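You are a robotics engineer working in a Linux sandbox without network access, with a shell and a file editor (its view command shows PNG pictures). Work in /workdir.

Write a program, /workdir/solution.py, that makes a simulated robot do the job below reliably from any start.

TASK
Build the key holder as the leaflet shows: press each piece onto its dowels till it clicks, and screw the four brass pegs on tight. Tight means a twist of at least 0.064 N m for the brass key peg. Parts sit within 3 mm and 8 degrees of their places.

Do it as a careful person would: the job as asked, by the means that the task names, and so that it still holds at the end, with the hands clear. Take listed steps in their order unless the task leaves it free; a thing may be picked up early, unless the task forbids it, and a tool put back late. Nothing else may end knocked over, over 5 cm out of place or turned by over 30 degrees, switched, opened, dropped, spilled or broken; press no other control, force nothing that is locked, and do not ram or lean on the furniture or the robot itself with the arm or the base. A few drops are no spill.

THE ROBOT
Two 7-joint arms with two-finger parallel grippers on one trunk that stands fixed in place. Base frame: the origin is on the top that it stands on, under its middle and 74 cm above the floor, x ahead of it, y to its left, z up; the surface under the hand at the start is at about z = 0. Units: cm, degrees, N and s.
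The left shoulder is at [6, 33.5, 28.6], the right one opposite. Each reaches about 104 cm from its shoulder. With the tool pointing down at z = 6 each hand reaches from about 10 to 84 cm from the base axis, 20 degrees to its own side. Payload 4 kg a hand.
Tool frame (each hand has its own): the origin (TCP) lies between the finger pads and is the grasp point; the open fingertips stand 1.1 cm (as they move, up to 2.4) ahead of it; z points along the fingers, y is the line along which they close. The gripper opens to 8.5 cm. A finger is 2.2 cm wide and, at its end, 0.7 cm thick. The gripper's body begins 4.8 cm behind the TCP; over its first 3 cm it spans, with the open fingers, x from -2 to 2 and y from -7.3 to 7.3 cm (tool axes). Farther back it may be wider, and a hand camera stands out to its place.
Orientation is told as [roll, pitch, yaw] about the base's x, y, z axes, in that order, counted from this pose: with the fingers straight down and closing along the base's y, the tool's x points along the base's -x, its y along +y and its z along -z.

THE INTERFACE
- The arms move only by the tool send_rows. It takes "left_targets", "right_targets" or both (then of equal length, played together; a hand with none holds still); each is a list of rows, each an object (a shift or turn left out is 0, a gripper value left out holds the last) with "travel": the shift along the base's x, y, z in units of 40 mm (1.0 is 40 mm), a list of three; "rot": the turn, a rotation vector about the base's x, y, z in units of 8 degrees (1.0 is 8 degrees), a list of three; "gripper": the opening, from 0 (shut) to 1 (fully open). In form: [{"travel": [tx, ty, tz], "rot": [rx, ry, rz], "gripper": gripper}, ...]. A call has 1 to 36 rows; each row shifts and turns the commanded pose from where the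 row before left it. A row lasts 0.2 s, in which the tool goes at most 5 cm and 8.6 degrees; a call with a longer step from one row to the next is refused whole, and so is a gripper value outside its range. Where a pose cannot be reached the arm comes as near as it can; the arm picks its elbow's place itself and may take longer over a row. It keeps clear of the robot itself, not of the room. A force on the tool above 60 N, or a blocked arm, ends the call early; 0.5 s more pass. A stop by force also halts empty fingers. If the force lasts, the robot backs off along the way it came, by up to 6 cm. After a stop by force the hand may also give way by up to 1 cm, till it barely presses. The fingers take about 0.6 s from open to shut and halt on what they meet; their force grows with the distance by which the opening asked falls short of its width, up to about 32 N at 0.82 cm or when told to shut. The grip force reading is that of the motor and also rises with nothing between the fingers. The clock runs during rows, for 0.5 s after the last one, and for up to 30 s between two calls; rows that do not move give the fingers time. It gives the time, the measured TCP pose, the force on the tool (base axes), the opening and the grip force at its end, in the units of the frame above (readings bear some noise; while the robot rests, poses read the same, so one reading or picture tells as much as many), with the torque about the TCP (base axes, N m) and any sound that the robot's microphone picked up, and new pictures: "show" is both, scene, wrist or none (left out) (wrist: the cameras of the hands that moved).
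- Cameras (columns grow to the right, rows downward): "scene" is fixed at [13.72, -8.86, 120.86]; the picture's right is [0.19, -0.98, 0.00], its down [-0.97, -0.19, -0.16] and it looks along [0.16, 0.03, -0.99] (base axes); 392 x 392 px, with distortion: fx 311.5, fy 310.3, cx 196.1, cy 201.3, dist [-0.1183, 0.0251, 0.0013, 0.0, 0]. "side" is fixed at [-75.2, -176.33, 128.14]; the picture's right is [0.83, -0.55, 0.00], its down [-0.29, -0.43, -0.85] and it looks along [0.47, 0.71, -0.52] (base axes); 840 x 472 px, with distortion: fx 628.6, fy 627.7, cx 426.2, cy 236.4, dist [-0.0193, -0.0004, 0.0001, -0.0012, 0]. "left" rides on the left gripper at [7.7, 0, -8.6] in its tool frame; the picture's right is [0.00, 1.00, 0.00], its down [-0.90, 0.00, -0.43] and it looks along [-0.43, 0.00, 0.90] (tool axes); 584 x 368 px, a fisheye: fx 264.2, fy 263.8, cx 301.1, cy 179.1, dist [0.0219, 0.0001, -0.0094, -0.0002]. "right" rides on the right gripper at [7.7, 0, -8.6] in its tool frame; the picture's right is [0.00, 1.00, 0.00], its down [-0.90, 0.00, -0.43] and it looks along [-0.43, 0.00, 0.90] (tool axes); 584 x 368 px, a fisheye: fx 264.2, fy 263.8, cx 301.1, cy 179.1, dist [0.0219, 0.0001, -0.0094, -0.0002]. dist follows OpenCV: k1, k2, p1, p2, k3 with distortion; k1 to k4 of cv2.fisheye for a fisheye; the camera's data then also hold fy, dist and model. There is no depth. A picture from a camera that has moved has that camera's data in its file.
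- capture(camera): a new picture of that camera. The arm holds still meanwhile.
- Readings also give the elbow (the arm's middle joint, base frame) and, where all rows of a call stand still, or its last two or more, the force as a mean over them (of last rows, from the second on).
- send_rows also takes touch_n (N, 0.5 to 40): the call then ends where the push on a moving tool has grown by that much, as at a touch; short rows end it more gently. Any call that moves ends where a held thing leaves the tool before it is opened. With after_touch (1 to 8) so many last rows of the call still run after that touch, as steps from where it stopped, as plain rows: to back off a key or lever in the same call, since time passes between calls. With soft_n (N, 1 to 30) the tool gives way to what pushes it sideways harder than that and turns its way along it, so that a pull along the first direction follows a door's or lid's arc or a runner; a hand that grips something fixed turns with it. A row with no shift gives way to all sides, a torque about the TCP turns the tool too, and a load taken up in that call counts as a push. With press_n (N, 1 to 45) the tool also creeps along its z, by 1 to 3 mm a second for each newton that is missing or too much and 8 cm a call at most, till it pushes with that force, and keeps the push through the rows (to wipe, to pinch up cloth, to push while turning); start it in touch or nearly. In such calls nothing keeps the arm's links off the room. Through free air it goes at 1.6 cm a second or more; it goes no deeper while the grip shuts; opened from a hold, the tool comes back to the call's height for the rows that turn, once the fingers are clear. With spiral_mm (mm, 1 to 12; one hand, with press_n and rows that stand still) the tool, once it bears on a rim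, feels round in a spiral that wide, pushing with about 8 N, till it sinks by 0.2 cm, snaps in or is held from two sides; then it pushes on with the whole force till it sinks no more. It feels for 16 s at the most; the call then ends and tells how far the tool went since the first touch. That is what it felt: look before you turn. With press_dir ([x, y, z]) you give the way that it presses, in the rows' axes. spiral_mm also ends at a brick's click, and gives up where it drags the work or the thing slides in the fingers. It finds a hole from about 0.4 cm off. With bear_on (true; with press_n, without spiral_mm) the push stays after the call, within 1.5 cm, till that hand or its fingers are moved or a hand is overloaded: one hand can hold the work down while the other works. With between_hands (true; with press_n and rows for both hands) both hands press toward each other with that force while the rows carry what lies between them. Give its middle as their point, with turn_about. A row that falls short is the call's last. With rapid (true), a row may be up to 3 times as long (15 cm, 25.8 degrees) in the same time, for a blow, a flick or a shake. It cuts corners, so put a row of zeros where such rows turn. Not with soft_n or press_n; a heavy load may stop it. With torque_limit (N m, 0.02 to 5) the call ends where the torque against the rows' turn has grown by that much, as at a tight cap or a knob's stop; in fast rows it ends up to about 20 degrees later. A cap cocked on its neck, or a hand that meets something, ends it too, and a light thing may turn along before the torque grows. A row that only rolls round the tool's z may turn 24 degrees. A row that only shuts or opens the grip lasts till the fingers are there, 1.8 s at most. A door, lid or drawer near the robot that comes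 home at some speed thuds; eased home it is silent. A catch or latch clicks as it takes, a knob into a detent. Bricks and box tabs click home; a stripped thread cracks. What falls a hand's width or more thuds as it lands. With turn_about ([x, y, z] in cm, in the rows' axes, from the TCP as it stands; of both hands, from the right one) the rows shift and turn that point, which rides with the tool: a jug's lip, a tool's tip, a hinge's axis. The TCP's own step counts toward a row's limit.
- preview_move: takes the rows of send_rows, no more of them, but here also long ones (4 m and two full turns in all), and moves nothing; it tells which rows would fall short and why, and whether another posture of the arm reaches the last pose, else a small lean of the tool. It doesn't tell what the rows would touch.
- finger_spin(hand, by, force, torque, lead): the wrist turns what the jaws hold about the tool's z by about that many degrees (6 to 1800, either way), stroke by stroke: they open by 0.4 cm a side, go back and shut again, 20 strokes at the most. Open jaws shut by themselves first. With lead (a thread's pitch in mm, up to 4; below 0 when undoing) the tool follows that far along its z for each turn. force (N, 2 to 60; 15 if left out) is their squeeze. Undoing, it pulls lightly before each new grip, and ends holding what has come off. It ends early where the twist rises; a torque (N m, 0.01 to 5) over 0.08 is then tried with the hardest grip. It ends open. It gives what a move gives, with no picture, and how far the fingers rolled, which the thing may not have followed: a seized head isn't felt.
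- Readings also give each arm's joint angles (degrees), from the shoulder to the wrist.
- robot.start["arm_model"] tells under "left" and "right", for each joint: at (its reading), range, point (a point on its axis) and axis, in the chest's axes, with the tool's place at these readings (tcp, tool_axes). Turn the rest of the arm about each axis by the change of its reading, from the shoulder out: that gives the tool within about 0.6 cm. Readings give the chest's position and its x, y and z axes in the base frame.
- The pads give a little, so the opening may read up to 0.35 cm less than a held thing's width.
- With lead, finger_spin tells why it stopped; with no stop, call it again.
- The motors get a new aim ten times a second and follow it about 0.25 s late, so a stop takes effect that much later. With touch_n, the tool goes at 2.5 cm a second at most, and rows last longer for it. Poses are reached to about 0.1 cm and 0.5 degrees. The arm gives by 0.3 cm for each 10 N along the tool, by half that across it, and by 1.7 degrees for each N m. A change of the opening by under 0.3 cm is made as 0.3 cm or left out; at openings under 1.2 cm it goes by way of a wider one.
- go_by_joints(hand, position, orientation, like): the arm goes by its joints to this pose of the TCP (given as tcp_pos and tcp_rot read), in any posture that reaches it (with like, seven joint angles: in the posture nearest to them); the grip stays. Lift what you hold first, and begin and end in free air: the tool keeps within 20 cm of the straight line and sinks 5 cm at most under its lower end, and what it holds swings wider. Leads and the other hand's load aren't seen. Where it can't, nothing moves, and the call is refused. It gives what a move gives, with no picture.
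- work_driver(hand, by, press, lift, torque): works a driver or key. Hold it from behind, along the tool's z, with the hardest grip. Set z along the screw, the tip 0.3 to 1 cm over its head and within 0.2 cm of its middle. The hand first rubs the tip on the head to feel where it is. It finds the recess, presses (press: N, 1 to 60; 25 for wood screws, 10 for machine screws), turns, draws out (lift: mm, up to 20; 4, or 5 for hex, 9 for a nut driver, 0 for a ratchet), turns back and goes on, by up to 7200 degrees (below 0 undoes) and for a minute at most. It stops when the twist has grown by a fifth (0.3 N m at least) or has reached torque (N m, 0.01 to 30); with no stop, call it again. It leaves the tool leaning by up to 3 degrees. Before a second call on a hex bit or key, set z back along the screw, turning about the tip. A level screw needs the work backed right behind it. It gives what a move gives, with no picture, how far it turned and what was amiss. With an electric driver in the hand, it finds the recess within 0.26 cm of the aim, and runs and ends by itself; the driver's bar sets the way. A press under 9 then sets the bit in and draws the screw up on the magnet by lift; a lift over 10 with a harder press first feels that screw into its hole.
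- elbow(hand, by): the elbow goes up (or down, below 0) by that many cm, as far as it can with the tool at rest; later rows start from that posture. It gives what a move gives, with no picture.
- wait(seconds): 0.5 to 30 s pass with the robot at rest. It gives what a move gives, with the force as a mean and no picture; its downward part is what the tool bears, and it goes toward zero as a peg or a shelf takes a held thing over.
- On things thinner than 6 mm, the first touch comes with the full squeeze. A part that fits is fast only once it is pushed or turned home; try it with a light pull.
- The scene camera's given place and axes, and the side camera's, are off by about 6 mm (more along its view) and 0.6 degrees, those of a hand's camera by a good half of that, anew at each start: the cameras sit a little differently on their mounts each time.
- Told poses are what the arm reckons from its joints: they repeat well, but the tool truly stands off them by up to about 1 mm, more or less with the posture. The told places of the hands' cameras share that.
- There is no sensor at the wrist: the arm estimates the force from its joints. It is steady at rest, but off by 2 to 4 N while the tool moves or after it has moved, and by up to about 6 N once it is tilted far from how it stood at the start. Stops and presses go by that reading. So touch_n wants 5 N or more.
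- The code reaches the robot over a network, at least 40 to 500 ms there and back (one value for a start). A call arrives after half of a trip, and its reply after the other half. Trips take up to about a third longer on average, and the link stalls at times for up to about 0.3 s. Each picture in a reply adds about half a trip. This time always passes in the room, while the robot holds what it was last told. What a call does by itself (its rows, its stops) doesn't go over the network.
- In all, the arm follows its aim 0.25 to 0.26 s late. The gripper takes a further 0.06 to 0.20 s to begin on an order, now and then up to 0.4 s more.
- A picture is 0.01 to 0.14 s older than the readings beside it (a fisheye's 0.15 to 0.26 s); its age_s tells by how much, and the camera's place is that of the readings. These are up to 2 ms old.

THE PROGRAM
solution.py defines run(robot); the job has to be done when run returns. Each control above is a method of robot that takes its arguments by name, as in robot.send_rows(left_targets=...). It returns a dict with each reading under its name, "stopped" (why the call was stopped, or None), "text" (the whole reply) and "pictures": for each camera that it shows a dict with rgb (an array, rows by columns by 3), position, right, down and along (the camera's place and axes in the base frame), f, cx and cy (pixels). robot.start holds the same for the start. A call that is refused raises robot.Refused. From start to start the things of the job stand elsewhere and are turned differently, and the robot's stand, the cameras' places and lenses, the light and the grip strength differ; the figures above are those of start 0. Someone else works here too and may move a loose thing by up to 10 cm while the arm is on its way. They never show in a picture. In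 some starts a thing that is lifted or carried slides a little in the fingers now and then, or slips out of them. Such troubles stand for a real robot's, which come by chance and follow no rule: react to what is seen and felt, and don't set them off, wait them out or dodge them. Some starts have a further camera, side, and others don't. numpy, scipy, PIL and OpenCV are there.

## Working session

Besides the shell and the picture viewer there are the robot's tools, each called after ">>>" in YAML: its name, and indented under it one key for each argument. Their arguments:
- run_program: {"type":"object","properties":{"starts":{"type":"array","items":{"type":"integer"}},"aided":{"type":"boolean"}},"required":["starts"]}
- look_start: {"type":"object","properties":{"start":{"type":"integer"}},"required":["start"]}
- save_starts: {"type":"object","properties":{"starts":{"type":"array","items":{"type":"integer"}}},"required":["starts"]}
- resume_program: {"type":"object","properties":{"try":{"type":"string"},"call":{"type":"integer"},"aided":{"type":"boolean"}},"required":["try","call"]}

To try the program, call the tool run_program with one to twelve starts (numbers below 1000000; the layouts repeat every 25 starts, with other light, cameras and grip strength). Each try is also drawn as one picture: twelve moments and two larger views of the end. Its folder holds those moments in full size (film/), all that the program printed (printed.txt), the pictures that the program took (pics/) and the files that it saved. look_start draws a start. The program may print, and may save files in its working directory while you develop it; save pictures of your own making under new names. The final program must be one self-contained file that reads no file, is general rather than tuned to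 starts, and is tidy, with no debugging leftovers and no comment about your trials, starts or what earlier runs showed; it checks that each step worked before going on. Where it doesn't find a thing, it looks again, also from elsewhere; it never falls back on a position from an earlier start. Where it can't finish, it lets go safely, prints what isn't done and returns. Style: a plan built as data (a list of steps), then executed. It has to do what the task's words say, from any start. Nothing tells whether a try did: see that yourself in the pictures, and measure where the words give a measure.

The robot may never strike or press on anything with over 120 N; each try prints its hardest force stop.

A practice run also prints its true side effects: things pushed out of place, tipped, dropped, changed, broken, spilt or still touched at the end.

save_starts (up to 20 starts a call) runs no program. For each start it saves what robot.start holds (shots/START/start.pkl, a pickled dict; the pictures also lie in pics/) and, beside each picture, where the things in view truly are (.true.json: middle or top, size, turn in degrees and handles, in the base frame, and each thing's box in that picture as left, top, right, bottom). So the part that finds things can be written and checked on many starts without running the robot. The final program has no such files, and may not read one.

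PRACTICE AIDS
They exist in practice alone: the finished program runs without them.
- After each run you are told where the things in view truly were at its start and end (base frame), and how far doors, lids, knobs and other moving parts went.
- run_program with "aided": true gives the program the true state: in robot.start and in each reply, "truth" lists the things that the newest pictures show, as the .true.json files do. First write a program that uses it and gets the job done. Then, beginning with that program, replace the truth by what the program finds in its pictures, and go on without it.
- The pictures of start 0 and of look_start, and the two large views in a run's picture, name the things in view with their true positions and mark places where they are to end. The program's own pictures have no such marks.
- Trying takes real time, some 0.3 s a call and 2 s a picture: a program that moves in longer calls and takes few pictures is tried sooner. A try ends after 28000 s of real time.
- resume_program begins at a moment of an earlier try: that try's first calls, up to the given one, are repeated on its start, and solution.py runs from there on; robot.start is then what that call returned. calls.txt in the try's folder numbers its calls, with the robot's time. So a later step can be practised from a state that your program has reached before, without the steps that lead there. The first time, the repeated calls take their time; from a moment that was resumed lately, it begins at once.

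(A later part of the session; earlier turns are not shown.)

```bash
cd /workdir; ls; ls src dev runs; wc -l src/*.py; cat src/a_geom.py src/b_kit.py src/bb_gripper.py
```

```text
__pycache__
dev
pics
runs
shots
solution.py
src
start0
summ.py
summ2.py
dev:
base.py
build.sh
e1.py
e2.py
e3.py
e4.py
e5.py
e6.py
e7.py
e8.py
lib.py
mont.py
runlib.py
t1.py
t10.py
t11.py
t12.py
t13.py
t14.py
t15.py
t16.py
t17.py
t18.py
t19.py
t2.py
t20.py
t21.py
t22.py
t23.py
t24.py
t25.py
t26.py
t27.py
t28.py
t29.py
t3.py
t30.py
t31.py
t32.py
t4.py
t5.py
t6.py
t7.py
t8.py
t9.py
x_log.py

runs:
003_start0
004_start0
005_start0
006_start2
006_start4
007_start0
008_start0
009_start0
010_start0
011_start10
011_start16
011_start22
011_start8

src:
a_geom.py
b_kit.py
bb_gripper.py
c_view.py
d_hand.py
e_room.py
ee_parts.py
f_bench.py
g_plan.py
  165 src/a_geom.py
   98 src/b_kit.py
   83 src/bb_gripper.py
  213 src/c_view.py
  147 src/d_hand.py
   96 src/e_room.py
  118 src/ee_parts.py
  246 src/f_bench.py
  180 src/g_plan.py
 1346 total
"""Builds the key holder: pieces are pressed onto their dowels, pegs screwed onto their studs.

Lengths are in cm and angles in degrees. Poses are 4 x 4 matrices in the base frame.
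"""
import math
from dataclasses import dataclass, replace
from functools import cached_property, lru_cache
from itertools import islice, product

import cv2
import numpy as np
from scipy.optimize import least_squares
from scipy.spatial import ConvexHull
from scipy.spatial.transform import Rotation


# ---------------------------------------------------------------------------------------------
# Poses
# ---------------------------------------------------------------------------------------------

def shift(x=0.0, y=0.0, z=0.0):
    pose = np.eye(4)
    pose[:3, 3] = x, y, z
    return pose


def turn(x=0.0, y=0.0, z=0.0):
    """The turn with this rotation vector."""
    pose = np.eye(4)
    pose[:3, :3] = cv2.Rodrigues(np.radians(np.array([x, y, z], float)))[0]
    return pose


def inverse(pose):
    return np.linalg.inv(pose)


def apply(pose, points):
    return np.asarray(points, float) @ pose[:3, :3].T + pose[:3, 3]


def rotvec(pose):
    return np.degrees(cv2.Rodrigues(np.ascontiguousarray(pose[:3, :3]))[0].ravel())


def heading(vector):
    return math.degrees(math.atan2(vector[1], vector[0]))


def angle_between(u, v):
    return math.degrees(math.acos(np.clip(np.dot(u, v) / math.sqrt(np.dot(u, u) * np.dot(v, v)), -1, 1)))


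def wrap(angle, period=360.0):
    return (angle + period / 2) % period - period / 2


def unit(vectors):
    return vectors / np.maximum(np.linalg.norm(vectors, axis=-1, keepdims=True), 1e-9)


def nudged(pose, step, axes=np.eye(3)):
    """The pose shifted by step[:3] and turned about its own origin by step[3:], in these axes."""
    out = turn(*(axes @ step[3:])) @ pose
    out[:3, 3] = pose[:3, 3] + axes @ step[:3]
    return out


def difference(pose, other):
    """The step for nudged() that leads from other to pose."""
    return np.r_[pose[:3, 3] - other[:3, 3], rotvec(pose @ inverse(other))]


def distance(pose, other):
    """How far apart two poses are on the table."""
    return float(np.linalg.norm(pose[:2, 3] - other[:2, 3]))


def spun(pose, angle):
    """The pose turned about the vertical through its origin."""
    return nudged(pose, np.array([0, 0, 0, 0, 0, angle]))


UP = np.array([0.0, 0.0, 1.0])
DOWN = turn(y=180)


# ---------------------------------------------------------------------------------------------
# Shapes
# ---------------------------------------------------------------------------------------------

def rectangle(width, length, x=0.0, y=0.0):
    return np.array([(1, -1), (1, 1), (-1, 1), (-1, -1)]) * (width / 2, length / 2) + (x, y)


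def circle(radius, x=0.0, y=0.0, corners=24):
    angles = np.arange(corners) * 2 * math.pi / corners
    return radius * np.c_[np.cos(angles), np.sin(angles)] + (x, y)


def mirrored(*half):
    """A closed outline from the corners of its right half, given from the bottom up."""
    return np.array([*half, *[(-x, y) for x, y in reversed(half)]], float)


class Solid:
    """An outline, scaled by a profile of (scale, z), with marks painted on its top.

    It keeps points along its edges, each with the normals of the two faces that meet there.
    """
    CELL = 0.05

    def __init__(self, outline, profile, marks=(), spacing=0.25):
        self.outline = np.array(outline, float)
        self.scales, self.levels = np.array(profile, float).T
        self.top = self.levels[-1]
        rings = np.array([np.c_[self.outline * s, np.full(len(outline), z)] for s, z in profile])
        self.corners = rings.reshape(-1, 3)
        self.size = np.ptp(self.corners, axis=0)
        sides = zip(self.outline, np.roll(self.outline, -1, axis=0))
        rim = np.concatenate([np.linspace(a, b, math.ceil(math.dist(a, b) / 2), endpoint=False) for a, b in sides])
        self.skin = np.array([np.c_[rim * np.interp(z, self.levels, self.scales), np.full(len(rim), z)]
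                              for z in np.linspace(self.levels[0], self.top, 14)])
        following = np.roll(rings, -1, axis=1)
        walls = unit(np.cross(following[:-1] - rings[:-1], rings[1:] - rings[:-1]))
        caps = np.tile(UP, (1, len(outline), 1))
        faces = np.concatenate([-caps, walls, caps])
        edges = []
        for i, j in np.ndindex(*rings.shape[:2]):
            edges.append((rings[i, j], following[i, j], faces[i, j], faces[i + 1, j]))
            if i + 1 < len(rings):
                edges.append((rings[i, j], rings[i + 1, j], walls[i, j - 1], walls[i, j]))
        for mark in marks:
            mark = np.c_[mark, np.full(len(mark), self.top)]
            edges += [(a, b, UP, UP) for a, b in zip(mark, np.roll(mark, -1, axis=0))][:1 if len(mark) == 2 else None]
        rows = []
        for a, b, first, second in edges:
            length = np.linalg.norm(b - a)
            count = max(1, round(length / spacing))
            rows += [np.r_[a + (b - a) * (k + 0.5) / count, (b - a) / length, first, second, length / count]
                     for k in range(count)]
        self.edges = np.array(rows)
        self.origin = self.outline.min(axis=0) - 2 * self.CELL
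        cells = (self.outline - self.origin) / self.CELL
        self.mask = np.zeros(np.ceil(cells.max(axis=0))[::-1].astype(int) + 3, np.uint8)
        cv2.fillPoly(self.mask, [np.round(cells).astype(np.int32)], 1)

    def contains(self, points):
        scale = np.interp(points[..., 2], self.levels, self.scales)
        cells = np.round((points[..., :2] / scale[..., None] - self.origin) / self.CELL).astype(int)
        cells = np.clip(cells, 0, np.array(self.mask.shape[::-1]) - 1)
        within = (points[..., 2] > self.levels[0]) & (points[..., 2] < self.top)
        return within & (self.mask[cells[..., 1], cells[..., 0]] > 0)


def slab(outline, height, marks=(), spacing=0.25):
    """A flat piece cut to this outline, with its origin at half height."""
    return Solid(outline, [(1, -height / 2), (1, height / 2)], marks, spacing)


BOARD_TOP = 1.2
DOWEL_HEIGHT = 0.8
BOARD = Solid([(12.5, -6.4), (12.5, 20.6), (-12.5, 14.6), (-12.5, -6.4)], [(1, 0), (1, BOARD_TOP)], spacing=1.0)
DOWEL = Solid(circle(1, corners=12), [(0.3, 0), (0.3, 0.7), (0.22, DOWEL_HEIGHT)], spacing=0.3)
STUD = Solid(circle(1, corners=12), [(0.27, 0), (0.27, 0.8)], spacing=0.3)


# ---------------------------------------------------------------------------------------------
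# The kit, as the leaflet shows it. Board frame: x to the right, y toward the roof.
# ---------------------------------------------------------------------------------------------

@dataclass(eq=False)
class Kind:
    name: str
    solid: Solid
    tint: tuple                     # its mean colour, as in View.tints
    period: float                   # it looks the same after a turn of so many degrees
    holes: list
    holds: list                     # where it is gripped: x, y, and the turn of the fingers' line from y
    lying: np.ndarray = None        # its pose on the table when it lies on its side

    @property
    def height(self):
        return self.solid.size[2]

    @property
    def rests(self):
        """The poses in which it can be on the table, each with its period."""
        standing = (shift(z=self.height / 2), self.period)
        return [standing] if self.lying is None else [standing, (self.lying, self.period or 360)]


def pair(x, y):
    return [(-x, -y), (x, y)]


def bar(name, length, height, tint, hole):
    return Kind(name, slab(rectangle(length, 1.4), height, spacing=0.4), tint, 180, pair(hole, 0), [(x, 0, 0) for x in (0, -2.2, 2.2)],
                shift(z=0.7) @ turn(x=90))


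ALL_ROUND = [(0, 0, angle) for angle in range(0, 180, 15)]
PANES = [rectangle(1.35, 1.35, *middle) for middle in rectangle(1.72, 1.72)]
MESH = [np.array([(at, -reach), (at, reach)])[:, ::way] for way in (1, -1)
        for at, reach in ((-1, 1.25), (-0.5, 1.5), (0, 1.6), (0.5, 1.5), (1, 1.25))]
OVEN = [rectangle(2.65, 1.75, 0, -0.65), rectangle(5.7, 0.5, 0, 1.5)]

WINDOW = Kind("window", slab(rectangle(4.2, 4.2), 1.6, PANES), (-0.3, -0.2, 0.23), 90, pair(1.1, 0), [(0, 0, 0), (0, 0, 90)])
DOOR = Kind("door", slab(rectangle(4.2, 8.4), 1.6), (-0.7, -0.4, -0.26), 180, pair(0, 2.6), [(0, 0, 90)])
SIEVE = Kind("sieve", slab(circle(1.9, corners=36), 1.6), (0.1, 0.09, 0.07), 90, [(0, 0)], ALL_ROUND)
PESTLE = Kind("pestle", slab(mirrored((0.5, -2.9), (0.8, -2.5), (0.8, -1.2), (0.5, -0.5), (0.5, 0.5), (0.8, 1.2), (0.8, 2.5), (0.5, 2.9)), 1.8),
              (-1.0, 0.21, 0.1), 180, pair(0, 1.8), [(0, 0, 90)])
POT = Kind("pot", slab(mirrored((1.1, -1.3), (1.8, -0.6), (1.9, 0.2), (1.4, 1.3)), 2.0),
           (-1.1, 0.07, 0.03), 360, pair(0.8, 0), [(0, 0, 0)])
MORTAR = Kind("mortar", slab(mirrored((1.7, -2.2), (1.7, -1.5), (1.0, -0.7), (1.83, 0.6), (1.9, 2.2)), 2.2),
              (-0.35, 0.03, 0.0), 360, pair(0, 1.5), [(0, 1.2, 90)])
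STOVE = Kind("stove", slab(rectangle(6.0, 3.8), 2.2, OVEN), (-0.75, 0.76, 0.1), 360, pair(1.8, 0), [(0, 0, 90)])
JAR = Kind("water jar", slab(mirrored((0.85, -1.9), (1.5, -0.8), (1.5, 0.4), (0.7, 1.2), (0.9, 1.9)), 2.0),
           (-0.4, 0.58, 0.3), 360, pair(0, 0.7), [(0, -0.2, 90)])
CHEESE = Kind("cheese", slab(circle(1.3), 1.8), (-0.15, 0.16, 0.74), 0, [(0, 0)], ALL_ROUND)
ROOF = bar("roof", 26.6, 4.0, (-1.05, 0.1, 0.07), 10)
LEDGE = bar("ledge", 24.0, 3.2, (-0.8, 0.4, 0.28), 9)
SHELF = bar("shelf", 8.8, 2.6, (-0.7, 0.4, 0.28), 2.8)
BARS = (ROOF, LEDGE, SHELF)
PEG = Kind("brass peg", Solid(circle(1), [(0.9, -1.7), (0.9, -0.7), (0.5, -0.68), (0.5, 0.3), (1.0, 0.7), (0.95, 1.45), (0.55, 1.7)]),
           (-0.5, 0.25, 0.61), 0, [(0, 0)], ALL_ROUND, shift(z=0.95) @ turn(y=-88))


@dataclass(eq=False)
class Step:
    page: int
    kind: Kind
    place: tuple                    # x, y and turn on the board

    @property
    def seat(self):
        x, y, angle = self.place
        return shift(x, y, BOARD_TOP + self.kind.height / 2) @ turn(z=angle)

    @property
    def pins(self):
        pin = STUD if self.kind is PEG else DOWEL
        return [(pin, self.seat @ shift(x, y, -self.kind.height / 2)) for x, y in self.kind.holes]


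PLAN = [
    Step(2, WINDOW, (8.4, 13.6, 0)),
    Step(2, DOOR, (8.4, 5.0, 0)),
    Step(2, PEG, (-9, -4.2, 0)),
    Step(2, PEG, (-3, -4.2, 0)),
    Step(2, PEG, (3, -4.2, 0)),
    Step(2, PEG, (9, -4.2, 0)),
    Step(3, SIEVE, (1.4, 13.8, 0)),
    Step(3, PESTLE, (0.2, 8.2, 0)),
    Step(3, POT, (-7.8, 6.0, 0)),
    Step(3, MORTAR, (0.2, 3.0, 0)),
    Step(3, STOVE, (-7.8, 2.7, 0)),
    Step(4, ROOF, (0, 16.8, 13.5)),
    Step(4, LEDGE, (0, 0, 0)),
    Step(4, SHELF, (-7.2, 9.2, 0)),
    Step(4, JAR, (-4.8, 11.9, 0)),
    Step(4, CHEESE, (-9.8, 11.3, 0)),
]


# ---------------------------------------------------------------------------------------------
# The gripper's shape, in the tool frame
# ---------------------------------------------------------------------------------------------

CAMERA = np.array([7.7, 0.0, -8.6])


def fingertip(width):
    """How far the fingertips stand ahead of the TCP at this opening."""
    return math.sqrt(5.72 ** 2 - (width / 2 - 0.5) ** 2) - 3.27


def box(xs, ys, zs):
    return np.array([(x, y, z) for x in xs for y in ys for z in zs], float)


def gripper_pieces(width):
    """The corners of the palm and of each finger's pad and links."""
    half, tip = width / 2, fingertip(width)
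    finger = [(1.1, [(half, tip), (half + 0.75, tip), (half + 0.8, tip - 3.8), (half, tip - 3.8)]),
              (0.8, [(half + 0.7, tip - 1.3), (half + 1.25, tip - 1.4), (half + 1.5, tip - 3.8), (half + 0.7, tip - 3.8)]),
              (1.4, [(half + 0.2, tip - 3.7), (half + 1.5, tip - 3.7), (half + 3.2, tip - 4.7), (half + 3.2, tip - 5.6),
                     (6.8, -8.8), (3.0, -8.8), (half + 0.2, tip - 4.9)]),
              (1.95, [(half + 0.1, tip - 4.1), (half + 1.2, tip - 4.0), (half + 1.4, tip - 4.8), (2.0, -8.0), (0.7, -7.6)])]
    pieces = [np.array([(x, side * y, z) for x in (-thick, thick) for y, z in outline])
              for side in (-1, 1) for thick, outline in finger]
    return [*pieces, box((-3.1, 3.1), (-3.6, 3.6), (-10, -6.6))]


def drum(radius, low, high, x=0.0, y=0.0):
    return np.array([(*corner, z) for corner in circle(radius, x, y, 12) for z in (low, high)])


def limb(radius, start, end):
    """The corners of a rounded rod."""
    ball = radius * unit(np.r_[np.eye(3), -np.eye(3), box((-1, 1), (-1, 1), (-1, 1))])
    return np.r_[start + ball, end + ball]


def filled(corners, spacing):
    """Points on the surface of the convex body with these corners."""
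    points = []
    for a, b, c in corners[ConvexHull(corners).simplices]:
        count = math.ceil(max(np.linalg.norm([b - a, c - a, c - b], axis=1)) / spacing)
        shares = np.array([(i, j) for i in range(count + 1) for j in range(count + 1 - i)]) / count
        points.append(a + shares @ np.array([b - a, c - a]))
    points = np.concatenate([corners, *points])
    first = np.unique(np.round(points / (0.7 * spacing)), axis=0, return_index=True)[1]
    return np.r_[corners, points[first]]


WRIST = np.concatenate([filled(piece, 1.5) for piece in (
    drum(3.9, -26, -10), drum(5.0, -35, -26), box((-5.6, 3), (-2, 2), (-12, -8.3)),
    box((3, 9.7), (-2, 2), (-12, -8.2)), box((3, 7.4), (-4.7, 4.7), (-16.7, -13.8)))])


@lru_cache(maxsize=None)
def hand_shape(width):
    """Points on the fingers, the camera and the wrist."""
    pieces = gripper_pieces(width)
    return np.concatenate([WRIST, *(filled(piece, 0.4 if piece[:, 2].min() > -3 else 1.0) for piece in pieces)])


class Hull:
    """A convex obstacle."""

    def __init__(self, corners):
        self.corners = corners
        self.planes = np.unique(np.round(ConvexHull(corners).equations, 4), axis=0)
        self.low, self.high = corners.min(axis=0), corners.max(axis=0)


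def clearance(points, hulls, enough=2.0):
    """The least gap between the points and the obstacles, as far as it is below enough."""
    least, low, high = enough, points.min(axis=0), points.max(axis=0)
    for hull in hulls:
        if (low < hull.high + enough).all() and (high > hull.low - enough).all():
            near = points[((points > hull.low - enough) & (points < hull.high + enough)).all(axis=1)]
            if len(near):
                least = min(least, (near @ hull.planes[:, :3].T + hull.planes[:, 3]).max(axis=1).min())
    return least
```

```bash
cd /workdir; cat src/c_view.py src/d_hand.py
```

```text
# ---------------------------------------------------------------------------------------------
# Pictures, and fitting shapes to them
# ---------------------------------------------------------------------------------------------

def sample(image, pixels):
    flat = pixels.reshape(len(pixels), -1, 2).astype(np.float32)
    values = cv2.remap(image, flat[..., 0], flat[..., 1], cv2.INTER_LINEAR, borderMode=cv2.BORDER_REPLICATE)
    return values.reshape(pixels.shape[:-1] + image.shape[2:])


class View:
    """A camera's picture; mount is the correction of the camera's told pose."""
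    DIRECTIONS = 12
    ANGLES = np.linspace(0, 1.5, 600)

    def __init__(self, picture, mount=np.eye(4)):
        left, _, right = np.linalg.svd(np.array([picture[k] for k in ("right", "down", "along")], float).T)
        self.told = shift(*picture["position"])
        self.told[:3, :3] = left @ right
        self.pose = self.told @ mount
        self.focal = np.array([picture["f"], picture["fy"]])
        self.centre = np.array([picture["cx"], picture["cy"]])
        lens = np.array(picture["dist"], float)
        radii, lens = (self.ANGLES, lens[:4]) if picture["model"] == "fisheye" else (np.tan(self.ANGLES), lens[[0, 1, 4]])
        self.radii = np.maximum.accumulate(radii * np.polyval([*lens[::-1], 1.0], radii ** 2))
        self.image = cv2.GaussianBlur(np.asarray(picture["rgb"], np.float32), (0, 0), 0.6)
        self.pixels = np.dstack(np.indices(self.image.shape[:2])[::-1]).astype(np.float32)
        self.free = (np.linalg.norm((self.pixels - self.centre) / self.focal, axis=2) < 1.1).astype(np.uint8)
        self.free[:3] = self.free[-3:] = self.free[:, :3] = self.free[:, -3:] = 0

    @property
    def eye(self):
        return self.pose[:3, 3]

    def project(self, points):
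        local = (points - self.eye) @ self.pose[:3, :3]
        aside = np.hypot(local[..., 0], local[..., 1]) + 1e-9
        radius = np.interp(np.arctan2(aside, local[..., 2]), self.ANGLES, self.radii)
        return local[..., :2] * (radius / aside)[..., None] * self.focal + self.centre

    def on_level(self, pixels, z):
        """Where the rays of these pixels meet the level z."""
        flat = (pixels - self.centre) / self.focal
        angle = np.interp(np.linalg.norm(flat, axis=-1, keepdims=True), self.radii, self.ANGLES)
        rays = np.concatenate([unit(flat) * np.sin(angle), np.cos(angle)], axis=-1) @ self.pose[:3, :3].T
        return self.eye + rays * (z - self.eye[2]) / np.minimum(rays[..., 2:], -0.05)

    def scale(self, point):
        """Pixels to the cm at this point."""
        return self.focal[0] / np.linalg.norm(point - self.eye)

    def cover(self, corners, margin=0, mask=None):
        """Strikes the convex body with these corners from the picture's free part."""
        mask = self.free if mask is None else mask
        shares = np.linspace(0, 1, 10, endpoint=False)[:, None]
        faces = corners[ConvexHull(corners).simplices][:, :, None]
        rims = (faces + shares * (np.roll(faces, -1, axis=1) - faces)).reshape(len(faces), -1, 3)
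        ahead = (unit(rims - self.eye) @ self.pose[:3, 2]).max(axis=1) > 0.3
        for rim in np.round(self.project(rims[ahead])).astype(np.int32):
            cv2.fillPoly(mask, [rim], 0)
            if margin:
                cv2.polylines(mask, [rim], True, 0, 2 * margin)

    def silhouette(self, solid, pose):
        """The pixels that a solid in this pose takes up."""
        mask = np.zeros_like(self.free)
        rings = np.round(self.project(apply(pose, solid.skin)) * 8).astype(np.int32)
        for ring in rings:
            cv2.fillPoly(mask, [ring], 1, shift=3)
        return mask > 0

    def shows(self, pixels, mask=None):
        cells = np.clip(np.round(pixels).astype(int), 0, np.array(self.free.shape[::-1]) - 1)
        return (self.free if mask is None else mask)[cells[..., 1], cells[..., 0]] > 0

    @cached_property
    def edges(self):
        """For each direction, how clearly an edge with that normal runs through each pixel."""
        logs = np.log(self.image + 25)
        gx, gy = (cv2.Sobel(logs, cv2.CV_32F, *d, scale=1 / 8) for d in ((1, 0), (0, 1)))
        xx, xy, yy = (cv2.GaussianBlur((a * b).mean(axis=2), (0, 0), 0.8) for a, b in ((gx, gx), (gx, gy), (gy, gy)))
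        strength = np.sqrt(np.hypot(xx - yy, 2 * xy))
        strength = strength ** 2 / (strength ** 2 + 0.02 ** 2)
        normal = 0.5 * np.arctan2(2 * xy, xx - yy)
        return np.array([strength * np.cos(normal - k * math.pi / self.DIRECTIONS) ** 8
                         for k in range(self.DIRECTIONS)], np.float32)

    @cached_property
    def tints(self):
        """Each pixel's lightness, redness and yellowness, as logarithms against the grey table top."""
        red, green, blue = np.moveaxis(np.log(self.image + 10), 2, 0)
        tints = np.dstack([(red + green + blue) / 3, red - green, green - blue])
        tone = np.array([math.log(135), 0, 0], np.float32)
        for width in ((0.7, 0.2, 0.2), (0.35, 0.07, 0.07), (0.3, 0.05, 0.05)):
            grey = (np.abs(tints - tone) < width).all(axis=2) & (self.free > 0)
            if grey.sum() > 500:
                tone = np.median(tints[grey], axis=0)
        return tints - tone


def visible_edges(view, bodies, blockers=(), depth=True):
    """Points, directions and lengths of the edges that the camera sees of (solid, pose) bodies."""
    found = []
    for solid, pose in bodies:
        edges = solid.edges
        sight = unit(apply(inverse(pose), view.eye) - edges[:, :3])
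        first, second = (sight * edges[:, 6:9]).sum(axis=1), (sight * edges[:, 9:12]).sum(axis=1)
        bend = (edges[:, 6:9] * edges[:, 9:12]).sum(axis=1)
        wide = np.minimum(first, second) * view.scale(pose[:3, 3]) > 2.5
        keep = (first * second < 0) | (wide & ((bend < 0.75) | (bend > 0.9999)) & (solid not in (DOWEL, STUD)))
        keep &= np.abs((sight * edges[:, 3:6]).sum(axis=1)) < 0.93
        edges, sight = edges[keep], sight[keep]
        if depth and solid not in (DOWEL, STUD, BOARD):
            start = edges[:, :3] + 0.08 * unit(edges[:, 6:9] + edges[:, 9:12])
            path = start[:, None] + sight[:, None] * np.arange(0.2, 3.5, 0.25)[:, None]
            edges = edges[~solid.contains(path).any(axis=1)]
        found.append(np.c_[apply(pose, edges[:, :3]), edges[:, 3:6] @ pose[:3, :3].T, edges[:, 12]])
    found = np.concatenate(found)
    sight = unit(view.eye - found[:, :3])
    for solid, pose in blockers:
        near = np.linalg.norm(found[:, :3] - pose[:3, 3], axis=1) < np.linalg.norm(solid.size) / 2 + 6
        path = found[near, None, :3] + sight[near, None] * np.arange(0.4, 7, 0.3)[:, None]
        near[near] = solid.contains(apply(inverse(pose), path)).any(axis=1)
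        found, sight = found[~near], sight[~near]
    return found[:, :3], found[:, 3:6], found[:, 6]


def image_normals(view, points, directions):
    pixels = view.project(points)
    along = unit(view.project(points + 0.01 * directions) - pixels)
    return pixels, np.c_[-along[:, 1], along[:, 0]]


def best_shift(view, bodies, reach, mask=None, depth=False):
    """The shift in pixels at which the edges of the bodies match the picture best, and how well."""
    points, directions, lengths = visible_edges(view, bodies, depth=depth)
    pixels, normals = image_normals(view, points, directions)
    shown = np.flatnonzero(view.shows(pixels, mask))
    if len(shown) < max(8, 0.3 * len(points)):
        return np.zeros(2), 0.0
    shown = shown[::max(1, len(shown) // 90)]
    bins = np.round(np.arctan2(normals[shown, 1], normals[shown, 0]) * View.DIRECTIONS / math.pi).astype(int)
    steps = np.arange(-reach, reach + 1)
    cells = np.round(pixels[shown]).astype(int)
    columns = np.clip(cells[:, 0, None] + steps, 0, view.free.shape[1] - 1)
    rows = np.clip(cells[:, 1, None] + steps, 0, view.free.shape[0] - 1)
    values = view.edges[bins[:, None, None] % View.DIRECTIONS, rows[:, :, None], columns[:, None, :]]
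    scores = np.tensordot(lengths[shown] / lengths[shown].sum(), values, 1)
    row, column = np.unravel_index(scores.argmax(), scores.shape)
    return steps[[column, row]].astype(float), float(scores[row, column])


def shifted_in_picture(view, pose, pixels):
    """The pose moved on its level so that its origin moves by these pixels."""
    origin = pose[:3, 3]
    return shift(*(view.on_level(view.project(origin) + pixels, origin[2]) - origin)) @ pose


@dataclass
class Fit:
    pose: np.ndarray
    support: float          # the share of the expected edges that the picture bears out
    seen: float             # the share of them that lies in the picture's free part
    spread: np.ndarray      # covariance of the step for nudged()


def refine(view, bodies, pose, slack, axes=np.eye(3), blockers=(), mask=None, windows=(2.5, 2.0, 1.5, 1.0, 1.0, 0.8)):
    """Moves a group of bodies, given in the frame pose, onto the picture's edges.

    slack says how far the pose may be off, as a step for nudged() in these axes.
    """
    slack = np.maximum(np.array(slack, float), 1e-4)
    start, total = pose, np.zeros(6)
    offsets = np.arange(-6, 6.1, 0.5)
    local = None
    for count, window in enumerate(windows):
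        if count in (0, 2):
            points, directions, lengths = visible_edges(view, [(s, pose @ p) for s, p in bodies], blockers)
            shown = view.shows(view.project(points), mask)
            if shown.sum() < 8:
                return Fit(pose, 0.0, 0.0, np.diag(slack ** 2))
            seen = lengths[shown].sum() / lengths.sum()
            local, axial, lengths = apply(inverse(pose), points[shown]), directions[shown] @ pose[:3, :3], lengths[shown]
        points = apply(pose, local)
        pixels, normals = image_normals(view, points, axial @ pose[:3, :3].T)
        along = np.c_[normals[:, 1], -normals[:, 0]]
        grid = (pixels[:, None, None] + normals[:, None, None] * offsets[:, None, None]
                + along[:, None, None] * np.array([-1.0, 0, 1.0])[:, None])
        colours = sample(view.image, grid).mean(axis=2)
        slope = np.sqrt(((colours[:, 2:] - colours[:, :-2]) ** 2).mean(axis=2))
        clarity = slope / (slope + 0.035 * (colours[:, 1:-1].mean(axis=2) + 25))
        peaks = (slope[:, 1:-1] >= slope[:, :-2]) & (slope[:, 1:-1] > slope[:, 2:])
        at = (peaks * clarity[:, 1:-1] ** 2 * np.exp(-0.5 * (offsets[2:-2] / window) ** 2)).argmax(axis=1) + 1
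        index = np.arange(len(at))
        before, peak, after = (slope[index, at + k] for k in (-1, 0, 1))
        miss = offsets[at + 1] + np.clip(0.25 * (before - after) / np.minimum(before - 2 * peak + after, -1e-6), -0.3, 0.3)
        clear = clarity[index, at] * peaks[index, at - 1]
        pull = np.stack([((view.project(points + 0.01 * axis) - pixels) * normals).sum(axis=1) / 0.01
                         for axis in axes.T], axis=1)
        jacobian = np.c_[pull, np.cross((points - pose[:3, 3]) @ axes, pull) * math.pi / 180]
        worth = clear ** 2 * np.minimum(1.0, lengths * view.scale(pose[:3, 3]) / 6) / 0.4 ** 2
        step = np.zeros(6)
        for _ in range(4):
            weights = worth / (1 + ((miss - jacobian @ step) / (0.6 * window)) ** 2) ** 2
            information = (jacobian.T * weights) @ jacobian + np.diag(slack ** -2)
            step = np.linalg.solve(information, (jacobian.T * weights) @ miss - total / slack ** 2)
        total += step
        pose = nudged(start, total, axes)
    sharp = (peak - np.percentile(slope, 40, axis=1)) / (colours.mean(axis=(1, 2)) + 25)
    agree = np.clip((sharp - 0.008) / 0.02, 0, 1) * np.exp(-0.5 * ((miss - jacobian @ step) / 0.9) ** 2)
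    return Fit(pose, float(np.average(agree, weights=lengths)), float(seen), np.linalg.inv(information))


# ---------------------------------------------------------------------------------------------
# The arms
# ---------------------------------------------------------------------------------------------

class Setback(Exception):
    """Something did not go as meant; the step can be tried anew."""


def line(start, goal, step=3.0, swing=8.0):
    """The poses on the straight way from start to goal."""
    change = difference(goal, start)
    count = max(1, math.ceil(np.linalg.norm(change[:3]) / step), math.ceil(np.linalg.norm(change[3:]) / swing))
    return [nudged(start, change * (k + 1) / count) for k in range(count)]


def rows_through(start, poses):
    steps = [difference(pose, before) for before, pose in zip([start, *poses], poses)]
    return [{"travel": (step[:3] / 4).tolist(), "rot": (step[3:] / 8).tolist()} for step in steps]


class Link:
    """The robot and its latest readings."""

    def __init__(self, robot):
        self.robot = robot
        self.reading = robot.start

    def call(self, control, **arguments):
        try:
            reply = getattr(self.robot, control)(**arguments)
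        except self.robot.Refused as refusal:
            raise Setback(f"{control} was refused: {refusal}") from refusal
        if "left_tcp_pos" in reply:
            self.reading = reply
        return reply


class Hand:
    """One arm. It moves in polar coordinates round its shoulder, in which no joint winds up."""
    UPPER_ARM, FOREARM, WRIST = 42.1, 31.4, 31.0
    OPEN = 8.5

    def __init__(self, link, name):
        self.link, self.name = link, name
        self.side = 1 if name == "left" else -1
        x, y, _ = link.reading["arm_model"][name]["point"][0]
        self.shoulder = np.array(link.reading["chest position"]) + (x, y, 0)
        self.mount = np.eye(4)
        self.holding = None

    def read(self, what):
        return self.link.reading[f"{self.name}_{what}"]

    @property
    def pose(self):
        pose = shift(*self.read("tcp_pos"))
        pose[:3, :3] = Rotation.from_euler("xyz", self.read("tcp_rot"), degrees=True).as_matrix()
        return pose @ DOWN

    @property
    def width(self):
        return self.read("width")

    def polar(self, pose):
        """Bearing, radius, height, the tool's twist from the bearing, and its lean."""
        offset = pose[:3, 3] - self.shoulder
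        bearing = heading(offset)
        local = turn(z=-bearing) @ pose
        lean = unit(np.array([local[1, 2], -local[0, 2], 0])) * angle_between(-UP, local[:3, 2])
        twist = self.side * heading(-(turn(*-lean) @ local)[:3, 0]) % 360
        return np.array([bearing, math.hypot(*offset[:2]), pose[2, 3], twist, lean[0], lean[1]])

    def from_polar(self, bearing, radius, z, twist, lean_x=0.0, lean_y=0.0):
        return (shift(*self.shoulder[:2], z) @ turn(z=bearing) @ shift(radius)
                @ turn(lean_x, lean_y) @ turn(z=self.side * twist) @ DOWN)

    def present_polar(self):
        place = self.polar(self.pose)
        expected = 180 - self.read("joint angles")[6]
        place[3] = expected + wrap(place[3] - expected)
        return place

    def arc(self, start, goal):
        """The places on the way between two places in polar coordinates."""
        probes = [self.from_polar(*place) for place in np.linspace(start, goal, 7)]
        steps = np.array([difference(b, a) for a, b in zip(probes, probes[1:])])
        longest = max(np.linalg.norm(steps[:, :3], axis=1).max() / 4.0, np.linalg.norm(steps[:, 3:], axis=1).max() / 8.0)
        return np.linspace(start, goal, math.ceil(6 * longest) + 1)

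    def elbow_at(self, pose):
        """About where the elbow will be, or None if the pose is out of reach.

        Poses with the upper arm near the vertical count as out of reach: the shoulder would flip.
        """
        reach = apply(pose, (0, 0, -self.WRIST)) - self.shoulder
        span = np.linalg.norm(reach)
        if not 25.3 < span < 72.4:
            return None
        ahead = (span ** 2 + self.UPPER_ARM ** 2 - self.FOREARM ** 2) / (2 * span)
        rise = math.degrees(math.asin(reach[2] / span))
        if rise + math.degrees(math.acos(ahead / self.UPPER_ARM)) > 80:
            return None
        swivel = self.side * (6 + 0.227 * (180 - self.polar(pose)[3]))
        elbow = apply(turn(z=heading(reach)) @ turn(y=-rise) @ turn(x=-swivel), (ahead, 0, math.sqrt(self.UPPER_ARM ** 2 - ahead ** 2)))
        return self.shoulder + elbow if angle_between(reach - elbow, pose[:3, 2]) < 112 else None

    def can_follow(self, poses):
        poses = poses[(len(poses) - 1) % 3::3][:36]
        reply = self.link.call("preview_move", **{f"{self.name}_targets": rows_through(self.pose, poses)})
        return "every row is in reach" in reply["text"]

    def play(self, rows, **options):
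        """Plays rows until they end or are stopped, and gives the last reply."""
        for first in range(0, len(rows), 36):
            reply = self.link.call("send_rows", **{f"{self.name}_targets": rows[first:first + 36]}, **options)
            if reply["stopped"]:
                break
        return reply

    def follow(self, poses, opening=None, rest=0, **options):
        rows = rows_through(self.pose, poses) + [{}] * rest
        if opening is not None:
            rows[0] = {**rows[0], "gripper": min(1.0, opening / self.OPEN)}
        return self.play(rows, **options)

    def move(self, goal, step=3.0, swing=8.0, **options):
        return self.follow(line(self.pose, goal, step, swing), **options)

    def settle(self, goal, gap=0.04, angle=0.25):
        """Goes to a pose close by and takes out what the joints' friction leaves."""
        for _ in range(4):
            miss = difference(goal, self.pose)
            if np.linalg.norm(miss[:3]) < gap and np.linalg.norm(miss[3:]) < angle:
                break
            self.move(goal, 1.0, 4.0, rest=1)

    def grip(self, opening):
        self.play([{"gripper": min(1.0, opening / self.OPEN)}, {}])

    def body(self):
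        """The corners of the arm's foot, upper arm, forearm, wrist and gripper as they stand."""
        pose, elbow = self.pose, np.array(self.read("elbow"))
        wrist = apply(pose, (0, 0, -self.WRIST))
        return [drum(4.9, 0, self.shoulder[2], *self.shoulder[:2]), limb(6.5, self.shoulder, elbow), limb(6.0, elbow, wrist),
                apply(pose, drum(5.2, -36, -10)), apply(pose, box((-5.6, 9.7), (-7.3, 7.3), (-17, 2.4)))]
```

```bash
cd /workdir; cat src/e_room.py src/ee_parts.py
```

```text
# ---------------------------------------------------------------------------------------------
# Finding the big things by their colours. A colour is a tint of View.tints and its tolerance.
# ---------------------------------------------------------------------------------------------

GREY = ((0, 0, 0), (0.45, 0.07, 0.07))
WOOD = ((0.25, 0.19, 0.36), (0.35, 0.08, 0.14))
PAPER = ((0.6, 0.04, 0.05), (0.4, 0.1, 0.12))

LEAFLET_SIZE, LEAFLET_LEAN, LEAFLET_DEPTH = (42.0, 29.7), 64.0, 20.0


def likeness(tints, colour):
    return 1 / (1 + (((tints - colour[0]) / colour[1]) ** 2).sum(axis=-1) ** 3)


def grid(*ranges):
    return np.stack(np.meshgrid(*ranges, indexing="ij"), axis=-1).reshape(-1, len(ranges))


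def along_outline(outline, margin, count):
    """Points spread along a convex outline, this far outside of it."""
    sides = np.roll(outline, -1, axis=0) - outline
    shares = (np.arange(count) + 0.5) / count
    return np.concatenate([corner + shares[:, None] * side + margin * unit(side[::-1] * (1, -1))
                           for corner, side in zip(outline, sides)])


def raised(points, z=0.0):
    return np.c_[points, np.full(len(points), z)]


def match_colour(views, colour, inside, outside, frame, places, steps):
    """The pose at which the inside points have the colour and the others have not, and how clearly.

    places are the x, y and turn in the frame to begin with, and steps their spacing.
    """
    maps = [np.dstack([view.free * likeness(view.tints, colour), view.free]).astype(np.float32) for view in views]
    points = np.r_[inside, outside]
    weights = np.r_[np.full(len(inside), 1 / len(inside)), np.full(len(outside), -1 / len(outside))]

    def scores(batch):
        flat = (points[:, 0] + 1j * points[:, 1]) * np.exp(1j * np.radians(batch[:, 2:])) + batch[:, :1] + 1j * batch[:, 1:2]
        world = apply(frame, np.dstack([flat.real, flat.imag, np.broadcast_to(points[:, 2], flat.shape)]))
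        seen = sum(sample(image, view.project(world)) for view, image in zip(views, maps))
        return (seen[..., 0] + 0.003) / (seen[..., 1] + 0.01) @ weights

    steps = np.array(steps, float)
    for keep in (12, 6, 3, 1, 1):
        values = np.concatenate([scores(batch) for batch in np.array_split(places, len(places) // 2000 + 1)])
        best = places[np.argsort(-values)[:keep]]
        steps /= 2
        places = (best[:, None] + grid(*[[-2, -1, 0, 1, 2] if step else [0] for step in steps]) * steps).reshape(-1, 3)
    x, y, angle = best[0]
    return frame @ shift(x, y) @ turn(z=angle), values.max()


def find_board(views, near=None):
    inside = raised(np.r_[along_outline(BOARD.outline, -0.7, 6), along_outline(BOARD.outline, -2.5, 4)], BOARD_TOP)
    outside = raised(np.r_[along_outline(BOARD.outline, 0.7, 6), along_outline(BOARD.outline, 2.5, 4)], BOARD_TOP)
    if near is None:
        return match_colour(views, WOOD, inside, outside, np.eye(4), grid(range(6, 70, 4), range(-48, 49, 4), range(0, 360, 15)), (4, 4, 15))
    return match_colour(views, WOOD, inside, outside, near, grid(range(-4, 5, 2), range(-4, 5, 2), range(-8, 9, 4)), (2, 2, 4))


def find_leaflet(views, board):
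    """The pose of the middle of the leaflet's lower edge; it stands facing the board."""
    face = rectangle(*LEAFLET_SIZE, 0, LEAFLET_SIZE[1] / 2)
    inside, outside = (apply(turn(x=LEAFLET_LEAN), raised(np.r_[along_outline(face, 0.6 * side, 8), along_outline(face, 1.8 * side, 5)]))
                       for side in (-1, 1))
    return match_colour(views, PAPER, inside, outside, board, grid(range(-45, 46, 3), range(21, 52, 2), range(-24, 25, 6)), (3, 2, 6))


def find_table(views, board):
    """The lower and upper corner of the table top in the board's frame."""
    xs, ys = np.arange(-90, 90.1, 1.0), np.arange(-60, 75.1, 1.0)
    world = apply(board, raised(grid(xs, ys)))
    votes = []
    for view in views:
        pixels = view.project(world)
        tints = sample(view.tints, pixels.reshape(len(xs), len(ys), 2))
        coloured = np.linalg.norm(tints[..., 1:], axis=2) > 0.25
        votes.append(view.shows(pixels).reshape(coloured.shape) * (likeness(tints, GREY) - coloured))
    votes = np.sign(np.round(np.sum(votes, axis=0)))

    def end(places, profile, side):
        beyond = side * places > 20
        return (places[beyond][::side])[np.cumsum(profile[beyond][::side] + 0.01).argmax()]

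    low, high = np.array([-50, -20]), np.array([50, 40])
    for _ in range(2):
        across = votes[:, (ys > low[1]) & (ys < high[1])].mean(axis=1)
        along = votes[(xs > low[0]) & (xs < high[0])].mean(axis=0)
        low, high = (np.array([end(xs, across, side), end(ys, along, side)]) for side in (-1, 1))
    return low, high


# ---------------------------------------------------------------------------------------------
# Finding the parts
# ---------------------------------------------------------------------------------------------

SURE = 0.45
FAINT = (MORTAR, SIEVE)             # their colour is nearly the table's


@dataclass(eq=False)
class Part:
    kind: Kind
    pose: np.ndarray
    score: float = 1.0
    step: Step = None               # where it has been fitted

    @property
    def corners(self):
        return apply(self.pose, self.kind.solid.corners)

    @property
    def upright(self):
        return self.pose[2, 2] > 0.9

    def overlaps(self, other):
        return any(b.kind.solid.contains(apply(inverse(b.pose) @ a.pose, 0.7 * a.kind.solid.skin)).any()
                   for a, b in ((self, other), (other, self)))


def colour_of(kind, slack=1.0):
    spread = 0.07 + 0.25 * math.hypot(*kind.tint[1:])
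    return kind.tint, slack * np.array([0.6, spread, spread])


def grown(mask, pixels):
    return cv2.dilate(mask.astype(np.uint8), cv2.getStructuringElement(cv2.MORPH_ELLIPSE, (2 * pixels + 1,) * 2)) > 0


def stands_out(tints):
    return (np.linalg.norm(tints[..., 1:], axis=-1) > 0.11) | (tints[..., 0] < -0.7)


def rate(view, kind, fit, mask):
    """How sure a match is: by its edges, by its colour, and by the bare table round it."""
    inside = view.silhouette(kind.solid, fit.pose)
    margin = math.ceil(0.4 * view.scale(fit.pose[:3, 3]))
    around = view.tints[grown(inside, 2 * margin + 1) & ~grown(inside, margin + 1) & (mask > 0)]
    inside = view.tints[inside & (view.free > 0)]
    if not len(inside) or not len(around):
        return 0.0
    runs_on = np.mean(stands_out(around) * likeness(around, colour_of(kind)))
    return fit.support * min(1.0, fit.seen / 0.8) * likeness(inside.mean(axis=0), colour_of(kind)) * (1 - runs_on)


def fit_part(view, kind, place, reach, mask):
    """The best match of a loose part within reach of a place, in any way that it can rest.

    A bar is taken to lie about along the place's x.
    """
    scale = view.scale(place[:3, 3])
    step = min(12, 320 / (kind.solid.size.max() * scale))
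    guesses = []
    for rest, period in kind.rests:
        for angle in step * np.arange(-4, 5) if kind in BARS else np.arange(0, period or 1, step):
            pose = place @ turn(z=angle) @ rest
            pixels, score = best_shift(view, [(kind.solid, pose)], math.ceil(reach * scale))
            guesses.append((score, shifted_in_picture(view, pose, pixels)))
    guesses.sort(key=lambda guess: -guess[0])
    fits = [refine(view, [(kind.solid, np.eye(4))], pose, (0.4, 0.4, 0, 0, 0, 6), windows=(3.5, 2.5, 2.0, 1.5, 1.0, 0.8))
            for score, pose in guesses[:8] if score > max(0.12, 0.7 * guesses[0][0])]
    return max((Part(kind, fit.pose, rate(view, kind, fit, mask)) for fit in fits),
               key=lambda part: part.score, default=Part(kind, place, 0.0))


def detect(view, kinds, mask):
    """The loose parts of these kinds that the picture may show within the mask."""
    smooth = cv2.GaussianBlur(view.tints, (0, 0), 1.5)
    grain = cv2.cornerMinEigenVal(np.ascontiguousarray(smooth[..., 0]), 21)
    plain = stands_out(smooth)
    found = []
    for kind in kinds:
        coloured = (mask > 0) & (likeness(smooth, colour_of(kind, 1.25)) > 0.5)
        coloured &= (grain > 5e-4) & ~grown(np.linalg.norm(smooth[..., 1:], axis=2) > 0.2, 10) if kind in FAINT else plain
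        for _ in range(3 if kind is PEG else 1):
            new = [part for patch in patches(coloured) for part in [fit_patch(view, kind, patch, mask)] if part and part.score > SURE]
            found += new
            for part in new:
                coloured &= ~grown(view.silhouette(kind.solid, part.pose), 3)
    return found


def choose(sightings, known=()):
    """The surest sightings that together with the known parts make up no more than the kit."""
    chosen = list(known)
    for part in sorted(sightings, key=lambda part: -part.score - 0.008 * part.kind.solid.size.max()):
        wanted = sum(step.kind is part.kind for step in PLAN) - sum(other.kind is part.kind for other in chosen)
        if wanted > 0 and not any(part.overlaps(other) for other in chosen):
            chosen.append(part)
    return chosen


def patches(mask):
    mask = cv2.morphologyEx(mask.astype(np.uint8), cv2.MORPH_OPEN, np.ones((3, 3)))
    count, labels, stats, _ = cv2.connectedComponentsWithStats(cv2.morphologyEx(mask, cv2.MORPH_CLOSE, np.ones((7, 7))))
    return [np.argwhere(labels == label)[:, ::-1].astype(float) for label in range(1, count) if stats[label, 4] > 25]


def fit_patch(view, kind, pixels, mask):
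    """The best match of a part with a patch of its colour."""
    points = view.on_level(pixels, min(kind.height, 3) * 0.7)[:, :2]
    (x, y), sides, angle = cv2.minAreaRect(points.astype(np.float32))
    size = kind.solid.size.max()
    area = len(pixels) / view.scale(np.array([x, y, 0])) ** 2
    if not 0.45 * size < max(sides) < 1.6 * size + 6 or area < (0.4 if kind in FAINT else 0.2) * size * kind.solid.size.min():
        return None
    place = shift(x, y) @ turn(z=angle if sides[0] > sides[1] else angle + 90)
    return fit_part(view, kind, place, np.clip(1.2 + abs(max(sides) - size) / 2, 0, 4), mask)
```

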